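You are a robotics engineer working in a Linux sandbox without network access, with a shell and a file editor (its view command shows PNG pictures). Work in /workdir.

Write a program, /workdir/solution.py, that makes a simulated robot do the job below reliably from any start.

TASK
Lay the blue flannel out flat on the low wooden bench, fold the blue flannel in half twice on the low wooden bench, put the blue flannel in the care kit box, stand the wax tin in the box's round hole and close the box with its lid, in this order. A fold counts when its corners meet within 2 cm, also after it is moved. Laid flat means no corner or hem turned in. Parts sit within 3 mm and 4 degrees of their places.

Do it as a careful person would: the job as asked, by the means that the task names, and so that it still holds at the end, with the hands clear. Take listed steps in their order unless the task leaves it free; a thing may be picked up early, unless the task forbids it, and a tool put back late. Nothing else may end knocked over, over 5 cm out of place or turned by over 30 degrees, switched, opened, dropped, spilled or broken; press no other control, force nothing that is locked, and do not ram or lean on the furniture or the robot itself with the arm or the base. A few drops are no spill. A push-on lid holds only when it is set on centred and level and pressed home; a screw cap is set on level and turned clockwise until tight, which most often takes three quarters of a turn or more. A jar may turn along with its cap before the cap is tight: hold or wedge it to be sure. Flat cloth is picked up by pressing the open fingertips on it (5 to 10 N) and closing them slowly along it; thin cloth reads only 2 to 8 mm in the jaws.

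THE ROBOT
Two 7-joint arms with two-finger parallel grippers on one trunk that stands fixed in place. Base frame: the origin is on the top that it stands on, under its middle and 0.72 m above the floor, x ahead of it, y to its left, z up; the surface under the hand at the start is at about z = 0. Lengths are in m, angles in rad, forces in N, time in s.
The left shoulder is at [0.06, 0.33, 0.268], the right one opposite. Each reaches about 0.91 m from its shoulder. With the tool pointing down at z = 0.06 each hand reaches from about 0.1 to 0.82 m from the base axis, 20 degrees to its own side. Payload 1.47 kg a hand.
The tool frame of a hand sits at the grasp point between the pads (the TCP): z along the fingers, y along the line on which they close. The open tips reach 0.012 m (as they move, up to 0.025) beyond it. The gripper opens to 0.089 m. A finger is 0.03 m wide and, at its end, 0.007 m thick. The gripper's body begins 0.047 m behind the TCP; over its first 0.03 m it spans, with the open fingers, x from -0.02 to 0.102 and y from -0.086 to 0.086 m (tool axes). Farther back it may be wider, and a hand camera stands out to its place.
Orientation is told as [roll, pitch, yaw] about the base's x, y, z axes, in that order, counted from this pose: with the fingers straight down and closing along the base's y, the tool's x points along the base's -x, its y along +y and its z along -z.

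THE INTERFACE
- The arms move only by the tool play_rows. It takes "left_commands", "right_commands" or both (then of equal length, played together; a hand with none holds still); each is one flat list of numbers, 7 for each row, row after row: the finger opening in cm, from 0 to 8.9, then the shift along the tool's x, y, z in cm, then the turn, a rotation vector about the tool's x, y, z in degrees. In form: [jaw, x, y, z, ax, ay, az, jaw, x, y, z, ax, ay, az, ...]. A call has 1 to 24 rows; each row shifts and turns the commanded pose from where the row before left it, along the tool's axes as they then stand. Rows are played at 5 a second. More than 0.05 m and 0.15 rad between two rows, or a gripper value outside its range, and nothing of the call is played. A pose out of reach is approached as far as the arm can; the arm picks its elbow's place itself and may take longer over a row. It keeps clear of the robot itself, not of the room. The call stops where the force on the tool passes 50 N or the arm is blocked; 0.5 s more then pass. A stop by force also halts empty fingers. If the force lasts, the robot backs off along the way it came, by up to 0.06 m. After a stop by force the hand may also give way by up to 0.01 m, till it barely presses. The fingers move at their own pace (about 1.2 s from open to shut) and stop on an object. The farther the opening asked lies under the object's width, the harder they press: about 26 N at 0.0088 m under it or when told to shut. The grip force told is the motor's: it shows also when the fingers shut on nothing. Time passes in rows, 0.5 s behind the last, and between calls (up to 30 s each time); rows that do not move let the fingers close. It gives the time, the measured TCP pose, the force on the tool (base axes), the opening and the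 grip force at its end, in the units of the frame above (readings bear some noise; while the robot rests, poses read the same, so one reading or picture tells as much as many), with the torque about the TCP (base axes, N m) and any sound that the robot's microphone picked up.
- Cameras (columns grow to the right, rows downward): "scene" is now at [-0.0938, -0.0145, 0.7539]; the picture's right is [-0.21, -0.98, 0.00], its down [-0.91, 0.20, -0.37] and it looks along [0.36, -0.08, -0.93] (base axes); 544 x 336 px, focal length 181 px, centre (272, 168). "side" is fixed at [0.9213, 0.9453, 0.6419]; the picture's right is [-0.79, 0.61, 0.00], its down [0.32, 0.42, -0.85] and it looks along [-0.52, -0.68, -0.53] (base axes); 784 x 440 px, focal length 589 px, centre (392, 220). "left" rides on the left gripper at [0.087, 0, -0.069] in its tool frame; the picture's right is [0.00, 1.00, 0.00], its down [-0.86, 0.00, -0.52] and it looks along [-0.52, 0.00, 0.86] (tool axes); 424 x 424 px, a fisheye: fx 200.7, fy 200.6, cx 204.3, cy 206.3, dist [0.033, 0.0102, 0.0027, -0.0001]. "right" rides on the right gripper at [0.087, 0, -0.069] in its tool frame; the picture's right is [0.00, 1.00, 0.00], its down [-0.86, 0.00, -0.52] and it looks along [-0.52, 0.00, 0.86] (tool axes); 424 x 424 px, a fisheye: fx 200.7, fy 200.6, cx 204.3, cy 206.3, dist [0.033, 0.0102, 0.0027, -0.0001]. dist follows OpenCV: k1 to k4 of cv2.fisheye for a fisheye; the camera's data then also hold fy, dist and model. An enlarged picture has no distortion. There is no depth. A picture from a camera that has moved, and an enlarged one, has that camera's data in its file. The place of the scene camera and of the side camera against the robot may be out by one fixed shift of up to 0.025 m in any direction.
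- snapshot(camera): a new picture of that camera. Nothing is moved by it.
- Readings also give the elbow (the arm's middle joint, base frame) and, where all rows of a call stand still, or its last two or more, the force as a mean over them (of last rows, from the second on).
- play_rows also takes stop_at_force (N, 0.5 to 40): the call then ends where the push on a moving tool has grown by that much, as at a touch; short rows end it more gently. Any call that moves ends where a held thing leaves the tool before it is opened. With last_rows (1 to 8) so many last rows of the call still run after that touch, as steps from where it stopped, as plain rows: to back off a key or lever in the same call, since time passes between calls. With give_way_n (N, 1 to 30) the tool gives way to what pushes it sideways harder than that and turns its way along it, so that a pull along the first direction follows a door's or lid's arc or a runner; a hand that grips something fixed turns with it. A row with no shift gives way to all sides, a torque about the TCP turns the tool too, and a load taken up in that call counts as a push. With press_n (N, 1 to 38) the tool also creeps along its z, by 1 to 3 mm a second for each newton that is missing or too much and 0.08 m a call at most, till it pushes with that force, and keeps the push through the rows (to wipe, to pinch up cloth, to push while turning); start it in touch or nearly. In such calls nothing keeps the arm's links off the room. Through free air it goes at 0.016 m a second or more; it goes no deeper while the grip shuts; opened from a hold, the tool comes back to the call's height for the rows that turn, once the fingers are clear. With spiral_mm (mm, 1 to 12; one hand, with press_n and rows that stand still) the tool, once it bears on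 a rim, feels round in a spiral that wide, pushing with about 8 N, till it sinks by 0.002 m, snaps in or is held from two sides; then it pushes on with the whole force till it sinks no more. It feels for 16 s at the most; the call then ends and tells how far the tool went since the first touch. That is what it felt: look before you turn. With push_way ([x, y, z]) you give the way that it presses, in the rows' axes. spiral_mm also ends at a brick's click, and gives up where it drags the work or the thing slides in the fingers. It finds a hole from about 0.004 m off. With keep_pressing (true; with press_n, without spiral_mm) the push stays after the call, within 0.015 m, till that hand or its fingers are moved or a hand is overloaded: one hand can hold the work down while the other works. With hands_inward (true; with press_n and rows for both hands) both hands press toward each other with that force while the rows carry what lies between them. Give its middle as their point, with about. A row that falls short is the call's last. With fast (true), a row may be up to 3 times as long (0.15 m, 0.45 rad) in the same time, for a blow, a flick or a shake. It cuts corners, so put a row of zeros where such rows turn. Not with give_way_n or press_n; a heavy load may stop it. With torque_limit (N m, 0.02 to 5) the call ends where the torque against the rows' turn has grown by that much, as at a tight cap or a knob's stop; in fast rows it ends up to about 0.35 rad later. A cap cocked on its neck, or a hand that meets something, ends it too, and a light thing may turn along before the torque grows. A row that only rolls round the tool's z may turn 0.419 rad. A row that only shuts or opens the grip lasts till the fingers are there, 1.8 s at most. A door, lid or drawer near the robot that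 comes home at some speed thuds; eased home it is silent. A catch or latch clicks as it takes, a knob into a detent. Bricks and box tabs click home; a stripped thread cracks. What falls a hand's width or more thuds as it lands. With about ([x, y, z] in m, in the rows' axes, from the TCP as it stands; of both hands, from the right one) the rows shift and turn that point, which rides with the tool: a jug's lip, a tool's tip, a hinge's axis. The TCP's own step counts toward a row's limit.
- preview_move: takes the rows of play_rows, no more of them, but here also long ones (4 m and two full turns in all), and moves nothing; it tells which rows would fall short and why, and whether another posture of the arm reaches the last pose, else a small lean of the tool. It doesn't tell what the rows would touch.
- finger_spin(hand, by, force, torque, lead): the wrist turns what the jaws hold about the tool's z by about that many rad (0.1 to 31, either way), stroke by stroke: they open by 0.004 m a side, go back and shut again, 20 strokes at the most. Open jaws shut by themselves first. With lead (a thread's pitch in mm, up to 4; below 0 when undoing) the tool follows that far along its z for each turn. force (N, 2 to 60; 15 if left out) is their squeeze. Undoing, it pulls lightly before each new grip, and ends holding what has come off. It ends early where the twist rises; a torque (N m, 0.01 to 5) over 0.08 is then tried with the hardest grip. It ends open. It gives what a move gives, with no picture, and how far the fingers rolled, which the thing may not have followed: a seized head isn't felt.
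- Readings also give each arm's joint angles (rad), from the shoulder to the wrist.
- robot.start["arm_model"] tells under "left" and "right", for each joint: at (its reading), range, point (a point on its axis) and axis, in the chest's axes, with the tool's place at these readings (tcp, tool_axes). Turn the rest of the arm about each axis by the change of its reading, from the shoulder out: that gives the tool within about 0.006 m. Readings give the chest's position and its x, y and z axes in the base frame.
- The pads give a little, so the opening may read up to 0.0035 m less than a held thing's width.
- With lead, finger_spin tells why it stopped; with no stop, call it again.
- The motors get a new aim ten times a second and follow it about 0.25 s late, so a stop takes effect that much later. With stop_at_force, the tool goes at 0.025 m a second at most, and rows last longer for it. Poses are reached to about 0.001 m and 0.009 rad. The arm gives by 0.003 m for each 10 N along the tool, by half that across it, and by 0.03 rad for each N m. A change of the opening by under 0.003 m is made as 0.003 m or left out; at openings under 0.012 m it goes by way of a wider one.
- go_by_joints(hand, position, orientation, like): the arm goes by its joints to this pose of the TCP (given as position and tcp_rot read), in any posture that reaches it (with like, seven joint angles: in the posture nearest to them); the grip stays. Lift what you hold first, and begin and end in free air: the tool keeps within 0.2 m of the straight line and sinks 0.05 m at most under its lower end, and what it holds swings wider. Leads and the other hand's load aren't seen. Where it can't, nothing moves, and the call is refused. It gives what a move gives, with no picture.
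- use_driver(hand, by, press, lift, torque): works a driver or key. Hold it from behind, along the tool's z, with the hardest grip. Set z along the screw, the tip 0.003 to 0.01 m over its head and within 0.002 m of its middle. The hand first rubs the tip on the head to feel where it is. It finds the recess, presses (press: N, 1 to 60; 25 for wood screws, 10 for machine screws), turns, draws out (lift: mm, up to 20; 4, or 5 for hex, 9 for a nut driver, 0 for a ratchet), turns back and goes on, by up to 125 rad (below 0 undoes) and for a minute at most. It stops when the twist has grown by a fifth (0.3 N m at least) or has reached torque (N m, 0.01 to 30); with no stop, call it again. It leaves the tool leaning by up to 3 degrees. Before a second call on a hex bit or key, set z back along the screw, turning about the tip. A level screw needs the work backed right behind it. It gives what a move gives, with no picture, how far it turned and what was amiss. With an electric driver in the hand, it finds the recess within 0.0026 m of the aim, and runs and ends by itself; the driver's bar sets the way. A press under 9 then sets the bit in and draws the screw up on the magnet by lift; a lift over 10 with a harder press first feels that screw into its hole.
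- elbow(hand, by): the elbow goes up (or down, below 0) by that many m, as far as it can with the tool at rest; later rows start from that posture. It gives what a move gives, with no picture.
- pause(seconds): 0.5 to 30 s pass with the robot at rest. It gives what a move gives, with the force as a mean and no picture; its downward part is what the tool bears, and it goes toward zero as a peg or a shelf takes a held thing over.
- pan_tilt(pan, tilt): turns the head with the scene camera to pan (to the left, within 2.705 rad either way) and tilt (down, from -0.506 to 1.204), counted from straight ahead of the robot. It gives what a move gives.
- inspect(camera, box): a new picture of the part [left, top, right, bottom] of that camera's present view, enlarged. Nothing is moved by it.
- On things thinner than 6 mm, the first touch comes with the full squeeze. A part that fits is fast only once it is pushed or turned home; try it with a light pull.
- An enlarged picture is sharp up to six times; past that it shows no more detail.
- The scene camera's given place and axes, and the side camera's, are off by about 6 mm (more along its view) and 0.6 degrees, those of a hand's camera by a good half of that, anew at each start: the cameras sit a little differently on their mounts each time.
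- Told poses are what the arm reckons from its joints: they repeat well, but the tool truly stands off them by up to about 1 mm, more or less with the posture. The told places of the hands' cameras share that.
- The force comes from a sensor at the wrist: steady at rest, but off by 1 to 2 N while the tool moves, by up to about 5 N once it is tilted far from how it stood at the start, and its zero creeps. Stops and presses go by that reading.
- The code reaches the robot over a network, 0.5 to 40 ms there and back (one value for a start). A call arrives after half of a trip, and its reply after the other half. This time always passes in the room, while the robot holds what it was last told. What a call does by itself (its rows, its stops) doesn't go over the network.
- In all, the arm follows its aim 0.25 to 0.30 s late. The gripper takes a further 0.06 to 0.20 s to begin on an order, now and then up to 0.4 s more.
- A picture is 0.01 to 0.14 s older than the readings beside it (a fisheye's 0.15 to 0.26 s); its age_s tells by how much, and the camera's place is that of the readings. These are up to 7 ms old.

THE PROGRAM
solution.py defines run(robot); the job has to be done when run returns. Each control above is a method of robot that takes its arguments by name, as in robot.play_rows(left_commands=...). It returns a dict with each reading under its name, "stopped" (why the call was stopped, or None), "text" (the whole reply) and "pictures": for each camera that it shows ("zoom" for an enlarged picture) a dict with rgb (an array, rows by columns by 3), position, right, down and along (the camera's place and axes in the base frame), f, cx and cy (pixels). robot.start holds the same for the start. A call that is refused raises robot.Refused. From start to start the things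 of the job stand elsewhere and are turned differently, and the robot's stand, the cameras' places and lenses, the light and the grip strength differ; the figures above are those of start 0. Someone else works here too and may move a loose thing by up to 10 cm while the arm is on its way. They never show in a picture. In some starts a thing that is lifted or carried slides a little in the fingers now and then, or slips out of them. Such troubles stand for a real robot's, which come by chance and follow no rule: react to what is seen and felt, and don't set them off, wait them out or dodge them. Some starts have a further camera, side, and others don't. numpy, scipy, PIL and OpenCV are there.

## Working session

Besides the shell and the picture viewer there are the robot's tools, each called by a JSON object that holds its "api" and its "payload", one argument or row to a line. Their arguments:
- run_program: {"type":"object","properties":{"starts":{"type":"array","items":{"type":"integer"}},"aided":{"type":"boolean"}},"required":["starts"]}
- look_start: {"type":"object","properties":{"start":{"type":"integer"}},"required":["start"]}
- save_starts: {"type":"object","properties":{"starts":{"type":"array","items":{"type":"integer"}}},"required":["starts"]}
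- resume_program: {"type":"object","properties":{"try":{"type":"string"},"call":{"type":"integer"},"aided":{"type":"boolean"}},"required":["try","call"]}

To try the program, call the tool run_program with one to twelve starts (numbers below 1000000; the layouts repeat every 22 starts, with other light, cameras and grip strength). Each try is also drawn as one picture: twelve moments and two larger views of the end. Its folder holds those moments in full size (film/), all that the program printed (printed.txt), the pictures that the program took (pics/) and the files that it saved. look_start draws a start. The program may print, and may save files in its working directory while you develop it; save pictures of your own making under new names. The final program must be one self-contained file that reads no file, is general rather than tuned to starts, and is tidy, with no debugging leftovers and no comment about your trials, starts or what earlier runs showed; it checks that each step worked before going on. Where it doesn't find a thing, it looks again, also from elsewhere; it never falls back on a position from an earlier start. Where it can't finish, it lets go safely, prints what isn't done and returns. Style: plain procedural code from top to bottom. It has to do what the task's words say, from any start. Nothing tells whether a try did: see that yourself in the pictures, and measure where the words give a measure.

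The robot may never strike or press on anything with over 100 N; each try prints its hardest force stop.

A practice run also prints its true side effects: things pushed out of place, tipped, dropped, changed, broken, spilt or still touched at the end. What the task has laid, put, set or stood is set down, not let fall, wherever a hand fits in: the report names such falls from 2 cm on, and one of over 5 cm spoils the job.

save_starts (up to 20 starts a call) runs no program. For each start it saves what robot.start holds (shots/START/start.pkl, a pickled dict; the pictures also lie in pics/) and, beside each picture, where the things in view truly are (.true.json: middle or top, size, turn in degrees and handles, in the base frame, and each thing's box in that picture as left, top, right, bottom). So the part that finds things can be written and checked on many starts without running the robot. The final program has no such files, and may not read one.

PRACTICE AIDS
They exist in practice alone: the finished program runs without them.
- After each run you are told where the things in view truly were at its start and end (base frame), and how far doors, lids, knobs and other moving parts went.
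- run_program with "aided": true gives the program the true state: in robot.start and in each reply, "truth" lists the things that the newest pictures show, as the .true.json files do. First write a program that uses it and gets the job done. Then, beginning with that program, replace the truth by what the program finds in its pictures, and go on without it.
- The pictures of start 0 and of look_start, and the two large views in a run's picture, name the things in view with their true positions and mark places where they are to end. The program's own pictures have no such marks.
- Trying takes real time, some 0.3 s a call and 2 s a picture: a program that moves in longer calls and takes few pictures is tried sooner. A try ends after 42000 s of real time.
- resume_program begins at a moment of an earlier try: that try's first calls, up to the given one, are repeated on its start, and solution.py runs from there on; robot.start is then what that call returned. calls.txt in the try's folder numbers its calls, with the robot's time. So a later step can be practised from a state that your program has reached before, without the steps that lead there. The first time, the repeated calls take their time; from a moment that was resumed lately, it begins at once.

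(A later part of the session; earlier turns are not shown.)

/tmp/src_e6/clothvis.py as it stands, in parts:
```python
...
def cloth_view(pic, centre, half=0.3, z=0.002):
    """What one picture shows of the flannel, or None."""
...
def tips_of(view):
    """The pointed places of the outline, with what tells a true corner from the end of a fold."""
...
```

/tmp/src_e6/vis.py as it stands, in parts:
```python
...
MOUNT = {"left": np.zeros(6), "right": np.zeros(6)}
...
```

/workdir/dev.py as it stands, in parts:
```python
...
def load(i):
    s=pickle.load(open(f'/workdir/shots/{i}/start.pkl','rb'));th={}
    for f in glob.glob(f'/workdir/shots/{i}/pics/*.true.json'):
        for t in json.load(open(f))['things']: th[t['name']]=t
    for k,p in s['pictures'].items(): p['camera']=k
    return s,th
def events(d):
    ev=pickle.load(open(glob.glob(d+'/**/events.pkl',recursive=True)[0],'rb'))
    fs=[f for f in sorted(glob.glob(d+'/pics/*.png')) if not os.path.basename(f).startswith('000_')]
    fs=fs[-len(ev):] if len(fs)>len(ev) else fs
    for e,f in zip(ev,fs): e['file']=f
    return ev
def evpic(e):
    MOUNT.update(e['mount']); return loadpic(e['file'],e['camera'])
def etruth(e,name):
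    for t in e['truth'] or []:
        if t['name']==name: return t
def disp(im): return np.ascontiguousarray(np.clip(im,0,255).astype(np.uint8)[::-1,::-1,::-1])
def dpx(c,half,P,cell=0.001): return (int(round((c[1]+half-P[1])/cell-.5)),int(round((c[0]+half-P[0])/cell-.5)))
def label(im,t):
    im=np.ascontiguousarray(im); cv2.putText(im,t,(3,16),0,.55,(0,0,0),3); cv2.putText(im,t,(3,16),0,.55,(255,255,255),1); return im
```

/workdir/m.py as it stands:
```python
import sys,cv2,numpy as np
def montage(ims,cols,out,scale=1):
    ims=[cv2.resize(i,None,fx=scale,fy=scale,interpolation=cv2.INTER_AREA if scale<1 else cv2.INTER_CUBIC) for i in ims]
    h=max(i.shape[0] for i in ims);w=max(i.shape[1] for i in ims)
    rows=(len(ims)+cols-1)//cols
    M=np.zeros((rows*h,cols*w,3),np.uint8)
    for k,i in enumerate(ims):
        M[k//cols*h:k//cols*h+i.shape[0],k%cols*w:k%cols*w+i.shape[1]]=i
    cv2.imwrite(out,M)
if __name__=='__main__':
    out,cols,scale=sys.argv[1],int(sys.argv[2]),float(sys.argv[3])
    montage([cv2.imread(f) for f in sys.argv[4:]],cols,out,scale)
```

```bash
cd /workdir; cat src/rigidact.py src/e6.py src/l2.py; cat lab.sh; cat mock.py
```

```text
# ---------------------------------------------------------------- handling the tin and the lid

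def grasp(grip, least, most):
    """Comes down on a thing, shuts the left hand on it and checks its width."""
    must(move({"left": changed(grip, z=grip[2] + 0.028)}))
    must(move({"left": grip}, step=0.01, stop_at_force=8))
    move({"left": changed(grip, jaw=0)}, rest=2)
    show("grasped", "left")
    if not least < width("left") < most:
        raise Trouble("the fingers missed")


def seat(goal, spiral, tag):
    """Lowers what the left hand holds to the goal, and feels for the way in if it meets an edge."""
    must(move({"left": changed(goal, z=goal[2] + 0.012)}, step=0.02, rest=1))
    move({"left": changed(goal, z=goal[2] - 0.004)}, step=0.002, stop_at_force=4)
    show(tag + " touch %.4f" % (measured("left")[2] - goal[2]), "left")
    STAT.append("%s touch%.1f" % (tag, 1000 * (measured("left")[2] - goal[2])))
    if measured("left")[2] > goal[2] + 0.002:
        play({"left": [measured("left")] * 3}, press_n=8, spiral_mm=spiral)
        log(ROBOT["text"].split("\n")[-3:])
        show(tag + " spiral", "left")
        STAT.append("spiral%.1f" % (1000 * (measured("left")[2] - goal[2])))


def release(opening):
    p = changed(measured("left"), jaw=opening)
    move({"left": p}, rest=2)
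    move({"left": leaned("left", changed(p, z=p[2] + 0.07, toward=(0, 0)))}, step=0.02)


def ring(place, radius):
    return placed(place, circle_edges(radius)[0])


def see_hole(pic):
    centre = placed(AT["box"], HOLE)
    hole = np.r_[centre[:2], 0, centre[2], 0, 0]
    TAG[0] = "hole"
    hole, share = fit_hole([enlarged(pic, ring(hole, 0.042))], hole)
    log("hole", hole, share, "from box", centre)
    return hole


def stand_tin():
    toward_mast = angle_of(-AT["tin"][:2])
    yaw = best_turn("left", pose(AT["tin"], 0.1, toward_mast, OPEN), 2 * np.pi)[3]
    pic = locate("tin", yaw, ahead=0.08)
    TAG[0] = "tin close"
    AT["tin"], share = fit_tin([enlarged(pic, ring(AT["tin"], 0.045))], AT["tin"])
    check("tin", AT["tin"], share)
    grip = pose(AT["tin"], 0.013, yaw, 0.078)
    must(move({"left": changed(grip, z=0.07)}))
    grasp(grip, 0.046, 0.056)
    must(move({"left": changed(measured("left"), z=0.15)}, step=0.03))
    TAG[0] = "tin held"
    picture("left")
    yaw = best_turn("left", pose(AT["box"], 0.1, AT["box"][2] + np.pi / 2, 0), 2 * np.pi)[3]
    locate("box", yaw)
    hole = see_hole(look_down(placed(AT["box"], HOLE), 0.2, yaw, ahead=0.0))
    goal = pose(hole, grip[2] + FLOOR, yaw, 0)
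    must(move({"left": changed(goal, z=0.09)}, rest=2))
    TAG[0] = "tin over"
    picture("left")
    seat(goal, 5, "tin")
    release(0.07)
    pic = look_down(hole, 0.2, yaw, ahead=0.0)
    TAG[0] = "tin stood"
    tin, share = fit_tin([enlarged(pic, ring(hole, 0.045))], np.r_[hole[:2], 0, TIN_TOP + FLOOR, 0, 0])
    check("tin", tin, share)
    STAT.append("tin off %.1f" % (1000 * np.linalg.norm(tin[:2] - hole[:2])))


def lid_turns():
    """The hand's yaws at the lid and at the box, with the lid's short side along the hand's x."""
    options = []
    for k, m in product(range(-4, 3), range(-4, 3)):
        path = [pose(AT["lid"], 0.1, AT["lid"][2] + k * np.pi, 0), pose(AT["box"], 0.1, AT["box"][2] + m * np.pi, 0)]
        options.append((10 * min(wrist_room("left", path), 0.9) - abs(path[1][3] - path[0][3]), path[0][3], path[1][3]))
    return max(options)[1:]


def close_box():
    locate("box", lid_turns()[1])
    locate("lid", lid_turns()[0])
    yaw, end_yaw = lid_turns()
    grip = pose(AT["lid"], LID_TOP + 0.005, yaw, 0.06)
    travel({"left": changed(grip, z=0.11)}, rest=2)
    TAG[0] = "lid close"
    lid, share = fit_lid([picture("left")], AT["lid"])
    check("lid", lid, share)
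    grip = changed(grip, xy=lid)
    grasp(grip, 0.012, 0.028)
    rest = lid[3]
    away = unit(lid[:2] - SHOULDER["right"]) * 0.04
    must(move({"left": [changed(grip, z=0.06, jaw=0), changed(grip, xy=lid[:2] + away, z=0.13, jaw=0)]}, step=0.02))
    over = leaned("left", pose(AT["box"], 0.13, end_yaw, 0))
    must(move({"left": changed(over, xy=over[:2] + 0.17 * heading(end_yaw), z=0.28, toward=(0, 0))}, step=0.03, turn=0.1, rest=2) if V["strip"] else None)
    if V["strip"]:
        TAG[0] = "strip"
        picture("left")
    must(move({"left": changed(over, z=0.1, toward=(0, 0))}, step=0.03, turn=0.1, rest=2))
    hand = measured("left")
    TAG[0] = "lid held"
    held, share = fit_lid([picture("left")], np.r_[hand[:2], lid[2] + hand[3] - yaw, hand[2] - grip[2] + rest, 0, 0])
    log("held", held, share, "hand", hand)
    check("lid", held, share)
    held_axes = (placed(held, np.eye(3)) - placed(held, [0, 0, 0])).T
    turn = Rot.from_euler("z", held[2] + wrap(AT["box"][2] - held[2], np.pi)).as_matrix() @ held_axes.T
    tip = np.r_[AT["box"][:2], RIM + LID_TOP - LIP] + turn @ (hand[:3] - placed(held, [0, 0, 0]))
    goal = pose_of(tip, turn @ tool_axes(hand), hand[3], 0)
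    log("goal", goal)
    seat(goal, 5, "lid")
    release(0.05)
    pic = look_down(AT["box"], 0.33, end_yaw)
    TAG[0] = "lid on"
    lid, share = fit_lid([pic], np.r_[AT["box"][:3], RIM + LID_TOP - LIP, 0, 0], range(6))
    check("lid", lid, share)
    STAT.append("lid off %.1f z%.1f" % (1000 * np.linalg.norm(lid[:2] - AT["box"][:2]), 1000 * lid[3]))

ORDER = XORDER

def free_hands():
    for hand in HANDS:
        if JAW[hand] == 0 and holds(hand):
            move({hand: changed(measured(hand), z=0.008)}, step=0.02, stop_at_force=6)
    let_go(HANDS, 0.07)

def true_pair(view, used, hem):
    t = truth("blue flannel")
    found = tips_of(view)
    tips = []
    for k in range(4):
        c = np.array(t["own_corners"][k])
        near = min(found, key=lambda tip: np.linalg.norm(tip["point"] - c[:2]))
        off = np.linalg.norm(near["point"] - c[:2])
        cost = off * 100 * (off > 0.006) + max(abs(near["angle"] - 88) - 10, 0) / 15 + near["creased"] * 10 + 0.3 * (k in used)
        tips.append({"k": k, "cost": cost, "point": c[:2], "inward": near["inward"] if off < 0.015 else unit(view["centre"] - c[:2])})
    log("costs", [round(t["cost"], 2) for t in tips])
    pairs = [(tips[k], tips[(k + d) % 4]) for k in range(4) for d in (1, -1)]
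    pairs = [(2, 3)] if not used else [(a["k"], b["k"]) for a, b in sorted(pairs, key=lambda p: p[0]["cost"] + p[1]["cost"] - 3 * pair_room(p[0]["point"], p[1]["point"])) if pair_room(a["point"], b["point"]) > -0.01]
    for a, b in pairs:
        pair = {"left": dict(tips[a]), "right": dict(tips[b])}
        d = tips[b]["point"] - tips[a]["point"]
        if hem and np.linalg.norm(d) > 0.265:
            pair["left"]["hem"], pair["right"]["hem"] = unit(d), -unit(d)
        if used and min(finger_room(corner_grip(t, 0, 0.04, 0.016)) for t in pair.values()) < 0.002:
            continue
        first = "left" if not used or tips[a]["cost"] < tips[b]["cost"] else "right"
        plan = spread_plan(pair, view["centre"], first)
        if plan:
            STAT.append("pair%d%d%s" % (a, b, "h" * ("hem" in pair["left"])))
            return pair, first, plan
    raise Trouble("no pair")

def cloth_part(k):
    view = see_flannel(0.33, "heap")
    gaps = np.array([shapes_gap(p[None] + rectangle((0, 0), 0, (0.001, 0.001)), things()[1]) for p in view["outline"][::3]])
    log("gap to lid", gaps.min())
    if gaps.min() < 0.012:
        STAT.append("draw")
        draw_out(true_pair(view, [], False)[0]["left"], view["outline"][::3][gaps.argmin()])
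        locate("lid")
        view = see_flannel(0.39, "drawn")
        circle_flannel(view["outline"])
    used, good = [], 0
    for attempt in range(4):
        try:
            tips, first, plan = true_pair(view, used, attempt > 0)
            used = [tips[h]["k"] for h in HANDS]
            spread(tips, first, plan)
        except Trouble as e:
            STAT.append(str(e)[:60])
            free_hands()
        view = see_flannel(0.39, "flat")
        d, o = cloth_stat("flat")
        if attempt == 0 and V["twice"]:
            continue
        if d[0] > 0.24 and o > 0.85:
            c = corners_of(view)
            for pair in ((0, 2), (1, 3)) if V["diag"] else max([((0, 1), (2, 3)), ((1, 2), (3, 0))], key=lambda ps: min(max(pair_room(c[a], c[b]), pair_room(c[b], c[a])) for a, b in ps)):
                smooth(c, pair)
            view = see_flannel(0.39, "smooth")
            d, o = cloth_stat("smooth")
            if d[0] > 0.275:
                break
    else:
        raise Trouble("not flat")
    fold_first(corners_of(view))
    view = see_flannel(0.37, "fold1"); cloth_stat("fold1")
    way = fold_second(corners_of(view))
    locate("box")
    view = see_flannel(0.25, "fold2"); cloth_stat("fold2")
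    into_box(corners_of(view), way)
    see_flannel(0.27, "boxed"); cloth_stat("boxed")

def run(robot):
    ROBOT.update(robot.start, robot=robot)
    k = int(np.argmin(np.linalg.norm(np.array(ORDER) - robot.start["left_position"], axis=1)))
    V.update(hem=(0.0, 0.006, -0.004)[k % 3], taut=(0.7, 1.5)[k // 2 % 2], twice=k % 2 == 0, diag=k // 3 % 2, hang=0.136, open2=(0.05, 0.06)[k % 2], end=0.05, boxpress=(0, 3)[k // 2 % 2], strip=k % 2)
    log(k, V); print(k, *V.values())
    for part in (survey, lambda: cloth_part(k), stand_tin, close_box):
        try:
            part()
        except Trouble as e:
            STAT.append(str(e)[:100]); log(traceback.format_exc())
            free_hands()
        except Exception:
            log(traceback.format_exc()); STAT.append(traceback.format_exc()[-120:])
            free_hands()
    print(*STAT, "real", round(time.time() - T0))

def free_hands():
    for hand in HANDS:
        if JAW[hand] == 0 and holds(hand):
            move({hand: changed(measured(hand), z=0.008)}, step=0.02, stop_at_force=6)
    let_go(HANDS, 0.05)

def run(robot):
    ROBOT.update(robot.start, robot=robot)
    JAW.update({h: width(h) for h in HANDS})
    MOUNT.update(left=np.array([0.0007, 0, -0.0018, 0.0017, 0.0031, -0.0021]), right=np.array([-0.0024, -0.002, -0.0096, -0.0003, 0.004, -0.002]))
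    AT.update(box=np.array([0.686, 0.254, np.pi / 4, RIM, 0, 0]), lid=np.array([0.208, -0.213, np.pi / 4, LID_TOP, 0, 0]), tin=np.array([0.12, -0.018, 0, TIN_TOP, 0, 0]), flannel=np.array([0.429, 0.087]))
    V.update({"f1press": 7, "f2press": 7, "bias1": 0.0057, "bias2": 0.0025, "crease in": 0.004, "hem in": 0.001, "open2": 0.045, "lean2": 0.22, "inside": 0.035, "lean3": 0.07, "end": 0.045, "press3": 8})
    SIDECAM["side"] = {k: np.array(v) for k, v in {'position': [1.352, 0.3699, 0.5947], 'right': [-0.126, 0.992, 0.0], 'down': [0.4617, 0.0586, -0.8851], 'along': [-0.8781, -0.1115, -0.4654], 'f': 604.4, 'cx': 392.0, 'cy': 220.0}.items()}
    if type(robot).__name__ == "Mock": SIDECAM.clear()
    if type(robot).__name__ == "Mock": robot.cloth = rectangle(AT["flannel"], 0.72, (0.295, 0.295)); robot.box[:2] = AT["box"][:2]
    try:
        way = np.array([-0.3315, 0.9434]); AT["flannel"] = np.array([0.4, 0.08])
        V.update({"stroke at": 0.02, "stroke": 0, "hem in": -0.002, "lean2": 0.25, "inside": 0.042, "bias2": 0.0, "pull2": 0.04, "floor2": 0.003, "tip2": 0.7, "back": 0.004, "iron": 0.025, "rise": 0.006,
                  "mode": "scoop", "shift": 0.03, "hang3": 0.14, "end": 0.055, "dir": -1, "lay": ((0.19, 0.175, 0.6), (0.15, 0.15, 0.6), (0.04, 0.045, 0.5), (0, 0.015, 0.5))})
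        V.update({"seq": 1, "again": (0.06, 0.075), "hem in": 0.004, "open2": 0.048})
        V.update({"open2": 0.066, "shift": 0.015, "inside": 0.052, "spies": (2, 4, 5, 6), "over": ((-0.2, 0.04, 0), (-0.135, 0.085, 0), (-0.07, 0.085, 0), (0.02, 0.05, 0), (0.062, 0.017, 0.2))})
        V.update({"open2": 0.041, "tip2": 0.35, "pull2": 0.0, "shift": 0.03, "inside": 0.042, "unroll": 0.045, "press4": 3, "again": (0.045, 0.06),
                  "over": ((-0.17, 0.04, 0), (-0.135, 0.08, 0), (-0.07, 0.08, 0), (0.0, 0.05, 0), (0.04, 0.014, 0.0))})
        V.update({"tip2": 0.6, "pull2": 0.01, "shift": 0.015, "inside": 0.03,
                  "over": ((-0.17, 0.035, 0), (-0.135, 0.07, 0), (-0.07, 0.07, 0), (0.01, 0.05, 0), (0.055, 0.016, 0.0))})
        V.update({"hem open": 0.036, "hem lean": 0.05, "lean2": 0.38, "hem in": 0.001})
        V.update({"hem open": 0.08, "open2": 0.08, "hem lean": 0.25, "lean2": 0.25, "hem in": 0.004, "bias2": 0.0, "tip2": 0.55, "arch": 0.028, "arch rows": 7, "lead": 2, "clamp": 0.016, "hang2": 0.13})
        V.update(XVAR)
        if type(robot).__name__ == "Mock": robot.cloth = rectangle(AT["flannel"], 0.33, (0.295, 0.148))
        view = see_closely(0.33, "fold1"); cloth_stat("fold1")
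        if V["stroke"]:
            bare_hem(view, way)
            view = see_closely(0.33, "bared"); cloth_stat("bared"); log(corners_of(view), way)
        second = fold_second(view, way)
        view = see_closely(0.25, "fold2"); d, o = cloth_stat("fold2"); log(corners_of(view), way)
        if d[-1] < 0.04 or type(robot).__name__ == "Mock":
            V.update(iron=0.02, rise=0.025)
            into_box(view, second, way)
            see_closely(0.27, "boxed"); cloth_stat("boxed")
    except Trouble as e:
        STAT.append(str(e)[:100]); log(traceback.format_exc())
        free_hands()
    print(*STAT, "real", round(time.time() - T0))
#!/bin/bash
# montage of the newest run
N=$(ls -d runs/* | tail -${2:-1}); python3 raw.py /tmp/a.png "${1:-bared zoom|fold2 zoom|boxed zoom|f2|scoop|box$}" ${3:-5} ${4:-320} 20 $N; python3 cs.py 19 "fold2|f2 |scoop" $N; python3 cs.py 45 "box" $N; date
"""Kinematic stand-in for the robot with a crude renderer: lets all code paths run and checks row limits."""
import sys,pickle,numpy as np,glob,json,os,cv2
from scipy.spatial.transform import Rotation as Rot
R0=np.diag([-1.,1,-1])
rng=np.random.default_rng(0)
TEX=1+0.12*cv2.GaussianBlur(rng.normal(size=(1600,1600)),(0,0),2)*5
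def H(a): return np.array([np.cos(a),np.sin(a)])
def rect(c,yaw,a,b): u,v=H(yaw)*a/2,H(yaw+np.pi/2)*b/2; return np.array([u+v,v-u,-u-v,u-v])+c[:2]
class Mock:
    class Refused(Exception): pass
    def __init__(s,i):
        s.start=pickle.load(open(f'/workdir/shots/{i}/start.pkl','rb')); th={}
        for f in glob.glob(f'/workdir/shots/{i}/pics/*.true.json'):
            for t in json.load(open(f))['things']: th[t['name']]=t
        s.r={k:v for k,v in s.start.items() if k!='pictures'}
        s.box=np.r_[np.array(th['care kit box inside']['top'][:2])+[-.0248,.0248],np.pi/4,0]
        s.lid=np.r_[th['maple box lid']['centre'][:2],np.radians(th['maple box lid']['yaw']),0]; s.tin=np.r_[th['red wax tin']['centre'][:2],0,0]
        oc=np.array(th['blue flannel']['own_corners'])[:,:2]; d=oc[2]-oc[3]; n=np.array([d[1],-d[0]])/np.linalg.norm(d)*0.13
        s.cloth=np.array([oc[3]+n,oc[2]+n,oc[2],oc[3]]); s.own=None; s.held=None; s.cam=s.start['pictures']['left']; s.tell(); s.start['truth']=s.r['truth']; s.start['pictures']={}
    def tell(s):
        oc=np.c_[s.cloth if s.own is None else s.own,[0]*4]
        s.r['truth']=[dict(name='blue flannel',own_corners=oc.tolist(),centre=[*s.cloth.mean(0),0],top_z=.01,lies_open=.99)]+[dict(name=n,centre=[*p[:2],p[3]],yaw=np.degrees(p[2]),tilt=0) for n,p in(('care kit box',s.box),('maple box lid',s.lid),('red wax tin',s.tin))]
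    def pose(s,h): return np.array(s.r[h+'_position']),Rot.from_euler('xyz',s.r[h+'_tcp_rot']).as_matrix()@R0
    def play_rows(s,fast=False,**k):
        s.r['stopped']=None
        for h in('left','right'):
            if h+'_commands' not in k: continue
            rows=np.array(k[h+'_commands']).reshape(-1,7); assert len(rows)<=24
            p,R=s.pose(h); q=list(s.r[h+'_joint angles']); sh=np.array([.06,.33 if h=='left' else -.33]); q[2]=0
            for r in rows:
                m=3 if fast else 1
                assert np.linalg.norm(r[1:4])<=5*m and np.radians(np.linalg.norm(r[4:]))<=.15*m and 0<=r[0]<=8.9,r
                a0=np.arctan2(*(p[:2]-sh)[::-1]); dp=R@r[1:4]/100; p=p+dp;R=R@Rot.from_rotvec(r[4:],degrees=True).as_matrix()
                q[6]+=(-np.radians(r[6])-(np.arctan2(*(p[:2]-sh)[::-1])-a0))*(1 if h=='left' else -1)
                w=p-0.0*R[:,2]-0.3*R[:,2]; d=np.linalg.norm([np.linalg.norm(w[:2]-sh)-0.076,w[2]-0.321])
                if d>0.655 or abs(q[6])>3.05: print('  !! out of range',h,p.round(3),round(d,3),round(q[6],2))
                if h=='left':
                    if s.held is not None: s.held+=[dp[0],dp[1],-np.radians(r[6]),dp[2]]
                    if r[0]>0.1: s.held=None
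                    elif s.held is None:
                        for t in(s.tin,s.lid):
                            if np.linalg.norm(t[:2]-p[:2])<.01 and p[2]<t[3]+.05: s.held=t
            s.r[h+'_position']=list(p);s.r[h+'_tcp_rot']=list(Rot.from_matrix(R@R0).as_euler('xyz'));s.r[h+'_joint angles']=q
            s.r[h+'_grip_width']=max(rows[-1,0]/100,.0025) if s.held is None or h=='right' else (.051 if s.held is s.tin else .02);s.r[h+'_grasp_force']=25
        s.r['clock']+=len(rows)*.2+.5
        return dict(s.r,pictures={})
    def go_by_joints(s,hand,position,orientation,like):
        p0,R0_=s.pose(hand); s.r['stopped']=None; s.r[hand+'_joint angles']=list(like); s.r[hand+'_position']=list(position); s.r[hand+'_tcp_rot']=list(orientation); s.r['clock']+=1.5
        p,R=s.pose(hand); sh=np.array([.06,.33 if hand=='left' else -.33]); w=p-0.3*R[:,2]; d=np.linalg.norm([np.linalg.norm(w[:2]-sh)-0.076,w[2]-0.321])
        if d>0.655 or abs(like[6])>3.05: print('  !! joints out of range',hand,p.round(3),round(d,3),round(like[6],2))
        if hand=='left' and s.held is not None: s.held+=[*(p-p0)[:2],np.arctan2(R[1,0],R[0,0])-np.arctan2(R0_[1,0],R0_[0,0]),(p-p0)[2]]
        return dict(s.r,pictures={})
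    def pause(s,seconds): return dict(s.r,pictures={})
    def camera(s,h):
        p,R=s.pose(h); al=np.array([-.52,0,.854]); return dict(s.cam,position=p+R@[.087,0,-.069],right=R[:,1],along=R@al,down=R@np.cross(al,[0,1,0]))
    def render(s,c):
        eye,d=s.g['rays'](c,np.stack(np.meshgrid(np.arange(424.),np.arange(424.)),-1),np.zeros(6)); d[...,2]=np.minimum(d[...,2],-1e-3)
        at=lambda z:(eye+d*((z-eye[2])/d[...,2:]))[...,:2]
        def loc(p,z): q=at(z+p[3])-p[:2]; return q@H(p[2]),q@H(p[2]+np.pi/2)
        ij=((at(0)+.5)*1000).astype(int)%1600; im=TEX[ij[...,0],ij[...,1]][...,None]*np.array([160,120,90.])
        u,v=loc(s.box,.005); ins=(abs(u)<.106)&(abs(v)<.141); im[ins]=(65,80,65); im[ins&(v>.065)]=(130,75,55)
        u,v=loc(s.box,.01); im[(abs(u)<.106)&(abs(v-.103)<.038)&(np.hypot(u,v-.104)>.027)]=(225,185,115)
        q=at(.002); e=np.roll(s.cloth,-1,0)-s.cloth; cr=np.array([e[k,0]*(q[...,1]-s.cloth[k,1])-e[k,1]*(q[...,0]-s.cloth[k,0]) for k in range(4)])
        im[(cr>0).all(0)|(cr<0).all(0)]=(70,120,190)
        for z in np.linspace(0.005,.044,12):
            u,v=loc(s.box,z); o=np.maximum(abs(u)-.106,abs(v)-.141); im[(o<0)&(o>-.006)]=(130,75,55)
        u,v=loc(s.tin,.031); im[np.hypot(u,v)<.026]=(130,120,115)
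        u,v=loc(s.lid,.01); im[(abs(u)<.106)&(abs(v)<.141)]=(225,185,115)
        u,v=loc(s.lid,.025); im[np.hypot(u,v)<.01]=(170,120,20)
        s.tell(); return dict(c,rgb=np.clip(cv2.GaussianBlur(im,(0,0),.7),0,255).astype(np.uint8))
    def snapshot(s,camera): p=s.render(s.camera(camera)); return dict(s.r,pictures={camera:p})
    def inspect(s,camera,box):
        assert min(box)>=0 and max(box)<=424,box
        c=s.camera(camera); _,d=s.g['rays'](c,np.array([[(box[0]+box[2])/2,(box[1]+box[3])/2]]),np.zeros(6)); al=d[0]; ri=np.cross(c['down'],al); ri/=np.linalg.norm(ri)
        p=s.render(dict(position=c['position'],along=al,right=ri,down=np.cross(al,ri),f=212/np.tan((box[2]-box[0])/400),cx=212,cy=212)); return dict(s.r,pictures={'zoom':p})
def hook(g,m):
    def after(name,f):
        o=g[name]
        def w(*a,**k): r=o(*a,**k); f(r,*a); m.tell(); return r
        g[name]=w
    AT=g['AT']; ang=g['angle_of']
    def sp(r,tips,first,plan): m.cloth=rect(plan['centre'],ang(plan['along']),.295,.295)
    def fo(r,grips,middle,way,floor,*a): m.cloth=rect(middle,ang(way),.148,.296 if floor==0 else .15)
    def bo(r,*a): m.cloth=rect(m.box[:2]+.035*H(-np.pi/4),m.box[2],.15,.15)
    def dr(r,*a): m.cloth=m.cloth+AT['flannel']-m.cloth.mean(0)
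    after('spread',sp); after('fold',fo); after('into_box',bo); after('draw_out',dr)
if __name__=='__main__':
    for i in sys.argv[1:]:
        os.makedirs('/tmp/mock'+i,exist_ok=True);os.chdir('/tmp/mock'+i)
        if os.path.exists('log.txt'): os.remove('log.txt')
        g={};exec(compile(open('/workdir/solution.py').read(),'/workdir/solution.py','exec'),g);m=Mock(int(i));m.g=g;hook(g,m);g['run'](m);print(i,'clock',round(m.r['clock']))
```

```bash
cd /workdir; ls runs | tr '\n' ' '; cat dev.py; cat ov.py; cat raw.py; cat cs.py; python3 -c "
import pickle
h=pickle.load(open('/tmp/heaps.pkl','rb')); print(type(h),len(h)); x=h[0] if isinstance(h,list) else list(h.items())[0]; print(type(x)); 
print([type(a) for a in x] if isinstance(x,(tuple,list)) else x.keys())"
```

```text
003_start4 004_start1 004_start20 004_start6 004_start9 005_start2 006_start0 006_start1 006_start10 006_start11 006_start12 006_start13 006_start2 006_start3 006_start4 006_start5 006_start7 006_start8 007_start0 007_start1 007_start10 007_start11 007_start12 007_start13 007_start2 007_start3 007_start4 007_start5 007_start7 007_start8 008_start0 008_start14 008_start15 008_start16 008_start17 008_start18 008_start19 008_start20 008_start21 008_start6 008_start7 008_start9 009_start18 010_start18 011_start18 012_start18 013_start18 014_start18 015_start18 016_start18 017_start18 018_start18 019_start18 020_start18 021_start18 022_start18 023_start18 024_start18 025_start18 026_start18 027_start18 import glob,json,sys,pickle,os,time
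from m import montage
for _f in ('head','vis','clothvis','motion','rigid','plan'):
    if os.path.exists(f'/workdir/src/{_f}.py'): exec(open(f'/workdir/src/{_f}.py').read())
np.set_printoptions(precision=4,suppress=True,linewidth=170)
def log(*a): print(*a)
def loadpic(f,camera=None):
    p=json.load(open(f.replace('.png','.json')))
    for k in('position','right','down','along'):p[k]=np.array(p[k])
    p['rgb']=cv2.imread(f)[...,::-1].copy()
    p['camera']=camera or f.split('_')[-1][:-4]
    return p
def load(i):
    s=pickle.load(open(f'/workdir/shots/{i}/start.pkl','rb'));th={}
    for f in glob.glob(f'/workdir/shots/{i}/pics/*.true.json'):
        for t in json.load(open(f))['things']: th[t['name']]=t
    for k,p in s['pictures'].items(): p['camera']=k
    return s,th
def events(d):
    ev=pickle.load(open(glob.glob(d+'/**/events.pkl',recursive=True)[0],'rb'))
    fs=[f for f in sorted(glob.glob(d+'/pics/*.png')) if not os.path.basename(f).startswith('000_')]
    fs=fs[-len(ev):] if len(fs)>len(ev) else fs
    for e,f in zip(ev,fs): e['file']=f
    return ev
def evpic(e):
    MOUNT.update(e['mount']); return loadpic(e['file'],e['camera'])
def etruth(e,name):
    for t in e['truth'] or []:
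        if t['name']==name: return t
def disp(im): return np.ascontiguousarray(np.clip(im,0,255).astype(np.uint8)[::-1,::-1,::-1])
def dpx(c,half,P,cell=0.001): return (int(round((c[1]+half-P[1])/cell-.5)),int(round((c[0]+half-P[0])/cell-.5)))
def label(im,t):
    im=np.ascontiguousarray(im); cv2.putText(im,t,(3,16),0,.55,(0,0,0),3); cv2.putText(im,t,(3,16),0,.55,(255,255,255),1); return im
# views of tagged pictures: ov.py out tagregex cols height rundirs...   (overhead views are square, zooms cropped to 4:3)
import re
exec(open('/workdir/dev.py').read())
out,rx,cols,H=sys.argv[1:5]; ims=[]; H=int(H)
half=float(os.environ.get('HALF',0.24))
for d in sys.argv[5:]:
    for e in events(d):
        if not re.search(rx,e['tag']): continue
        p=evpic(e)
        if e['camera'] in('left','right') and p.get('model')=='fisheye':
            t=etruth(e,'blue flannel'); c=t['centre'] if t else on_plane(p,np.array([p['cx'],p['cy']-90.]),0)
            cell=2*half/H
            im,valid,_=top_view(p,c,half*4/3,0.002,cell); im=disp(im*1.15)
            if t:
                for k,q in enumerate(t['own_corners']): cv2.circle(im,dpx(c,half*4/3,q,cell),2,(0,0,255),-1); cv2.putText(im,str(k),dpx(c,half*4/3,q,cell),0,.5,(0,255,255),1)
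            m=(im.shape[0]-H)//2; im=im[m:m+H]
        else:
            im=p['rgb'][...,::-1]; h,w=im.shape[:2]; m=max((w-h*4//3)//2,0); im=cv2.resize(im[:,m:w-m],(H*4//3,H),interpolation=cv2.INTER_AREA)
        ims.append(label(im,d.split('start')[-1]+' '+e['tag']+' %.0f'%e['clock']))
montage(ims,int(cols),out,1)
# raw pictures: raw.py out tagregex cols height [maxper] rundirs...
import re, os
exec(open('/workdir/dev.py').read())
out,rx,cols,H,mx=sys.argv[1:6]; ims=[]; H=int(H)
for d in sys.argv[6:]:
    n=0
    for e in events(d):
        if re.search(rx,e['tag']) and n<int(mx):
            n+=1; im=cv2.imread(e['file']); h,w=im.shape[:2]; m=0 if os.environ.get("FULL") else max((w-h)//2,0)
            ims.append(label(cv2.resize(im[:,m:w-m],(H*(w-2*m)//h,H),interpolation=cv2.INTER_AREA),d.split('start')[-1]+' '+e['tag']+' %.0f'%e['clock']))
montage(ims,int(cols),out,1)
# corner offsets from corner 0 along/across a way: cs.py angle_deg tagregex rundirs
import sys,re,ast,numpy as np
a=np.radians(float(sys.argv[1])); w=np.array([np.cos(a),np.sin(a)]); n=np.array([-w[1],w[0]])
for d in sys.argv[3:]:
    for l in open(d+'/log.txt'):
        m=re.match(r'\[.*?\] (.*) true (\[\[.*\]\]) (\S+) (\S+)',l)
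        if m and re.search(sys.argv[2],m[1]):
            c=np.array(ast.literal_eval(m[2])); r=c[:,:2]-c[:,:2].mean(0)
            D=np.linalg.norm(c[:,None]-c[None],axis=-1)
            print(d[5:],'%-10s'%m[1],'way',np.round(r@w*1000).astype(int),'lat',np.round(r@n*1000).astype(int),'z',np.round(c[:,2]*1000).astype(int),'max %.0f'%(D.max()*1000),m[3],m[4])
<class 'dict'> 24
<class 'tuple'>
[<class 'str'>, <class 'dict'>]
```

```bash
cd /workdir; python3 -c "
import pickle
h=pickle.load(open('/tmp/heaps.pkl','rb')); 
for k,v in list(h.items())[:2]: print(k,{a:(type(b), getattr(b,'shape',None)) for a,b in v.items()})
print(list(h))"; cat m.py; python3 - <<'E'
exec(open('/workdir/dev.py').read())
for d in ('runs/008_start0','runs/007_start0'):
    print([(e['tag'],round(e['clock'])) for e in events(d)])
E
```

```text
006_start0 {'mount': (<class 'dict'>, None), 't': (<class 'dict'>, None), 'pics': (<class 'list'>, None), 'tips': (<class 'list'>, None), 'whole': (<class 'list'>, None)}
006_start1 {'mount': (<class 'dict'>, None), 't': (<class 'dict'>, None), 'pics': (<class 'list'>, None), 'tips': (<class 'list'>, None), 'whole': (<class 'list'>, None)}
['006_start0', '006_start1', '006_start10', '006_start11', '006_start12', '006_start13', '006_start2', '006_start3', '006_start4', '006_start5', '006_start7', '006_start8', '007_start0', '007_start1', '007_start10', '007_start11', '007_start12', '007_start13', '007_start2', '007_start3', '007_start4', '007_start5', '007_start7', '007_start8']
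import sys,cv2,numpy as np
def montage(ims,cols,out,scale=1):
    ims=[cv2.resize(i,None,fx=scale,fy=scale,interpolation=cv2.INTER_AREA if scale<1 else cv2.INTER_CUBIC) for i in ims]
    h=max(i.shape[0] for i in ims);w=max(i.shape[1] for i in ims)
    rows=(len(ims)+cols-1)//cols
    M=np.zeros((rows*h,cols*w,3),np.uint8)
    for k,i in enumerate(ims):
        M[k//cols*h:k//cols*h+i.shape[0],k%cols*w:k%cols*w+i.shape[1]]=i
    cv2.imwrite(out,M)
if __name__=='__main__':
    out,cols,scale=sys.argv[1],int(sys.argv[2]),float(sys.argv[3])
    montage([cv2.imread(f) for f in sys.argv[4:]],cols,out,scale)
[('sweep', 8), ('sweep', 10), ('sweep', 12), ('heap', 21), ('survey', 22), ('close', 22), ('survey', 24), ('close', 24), ('survey', 26), ('close', 26), ('survey', 27), ('close', 27), ('heap', 37), ('again', 57), ('tip', 57), ('taut', 79), ('flat', 95), ('taut', 137), ('flat', 153), ('taut', 190), ('flat', 206), ('again', 219), ('tip', 219), ('taut', 242), ('flat', 252), ('tin', 258), ('tin close', 258), ('tin held', 265), ('box', 268), ('box', 270), ('hole', 270), ('tin over', 272), ('tin over', 297), ('tin stood', 297), ('box', 300), ('lid', 303), ('lid close', 305), ('lid held', 317), ('lid held', 342)]
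[('survey', 5), ('survey', 7), ('survey', 8), ('survey', 10), ('again', 22), ('heap pinch', 36), ('taut', 44), ('laid', 48), ('laid free', 52), ('flat', 57), ('again', 79), ('again', 98), ('again', 115), ('heap pinch', 122), ('taut', 128), ('laid', 132), ('laid free', 135), ('flat', 137), ('smooth', 146), ('f1 top', 165), ('f1 landed', 168), ('f1 free', 171), ('fold1', 173), ('f2 top', 184), ('f2 landed', 187), ('f2 free', 190), ('fold2', 192), ('hanging', 202), ('over box', 207), ('in box', 209), ('in box free', 212), ('boxed', 214)]
```

```bash
cd /workdir; cat > heapv.py <<'E'
exec(open('/workdir/dev.py').read())
ims=[]
seen=set()
for d in sorted(glob.glob('runs/008_*'))+sorted(glob.glob('runs/006_*'))+sorted(glob.glob('runs/007_*')):
    n=int(d.split('start')[1])
    if n in seen: continue
    ev=events(d)
    es=[e for e in ev if e['tag'] in('close',)]
    if not es: continue
    seen.add(n)
    later=[e for e in ev if any(e['mount']['left'])]
    e=es[1]; p=evpic(e); MOUNT.update(later[0]['mount'])
    t=etruth(e,'blue flannel'); c=np.array(t['centre'][:2]); half=0.17
    v=cloth_view(p,c,half)
    im=disp(v['image']*1.3)
    for k,q in enumerate(t['own_corners']):
        cv2.circle(im,dpx(c,half,q),2,(0,0,255),-1); cv2.putText(im,'%d:%d'%(k,q[2]*1000),dpx(c,half,q),0,.45,(0,255,255),1)
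    for tp in tips_of(v): cv2.circle(im,dpx(c,half,tp['point']),6,(255,255,255),1)
    ims.append(label(im,str(n)))
montage(ims,5,'/tmp/a.png',1); print(sorted(seen))
E
python3 heapv.py
```

```text
[0, 6, 7, 9, 14, 15, 16, 17, 18, 19, 20, 21]
```

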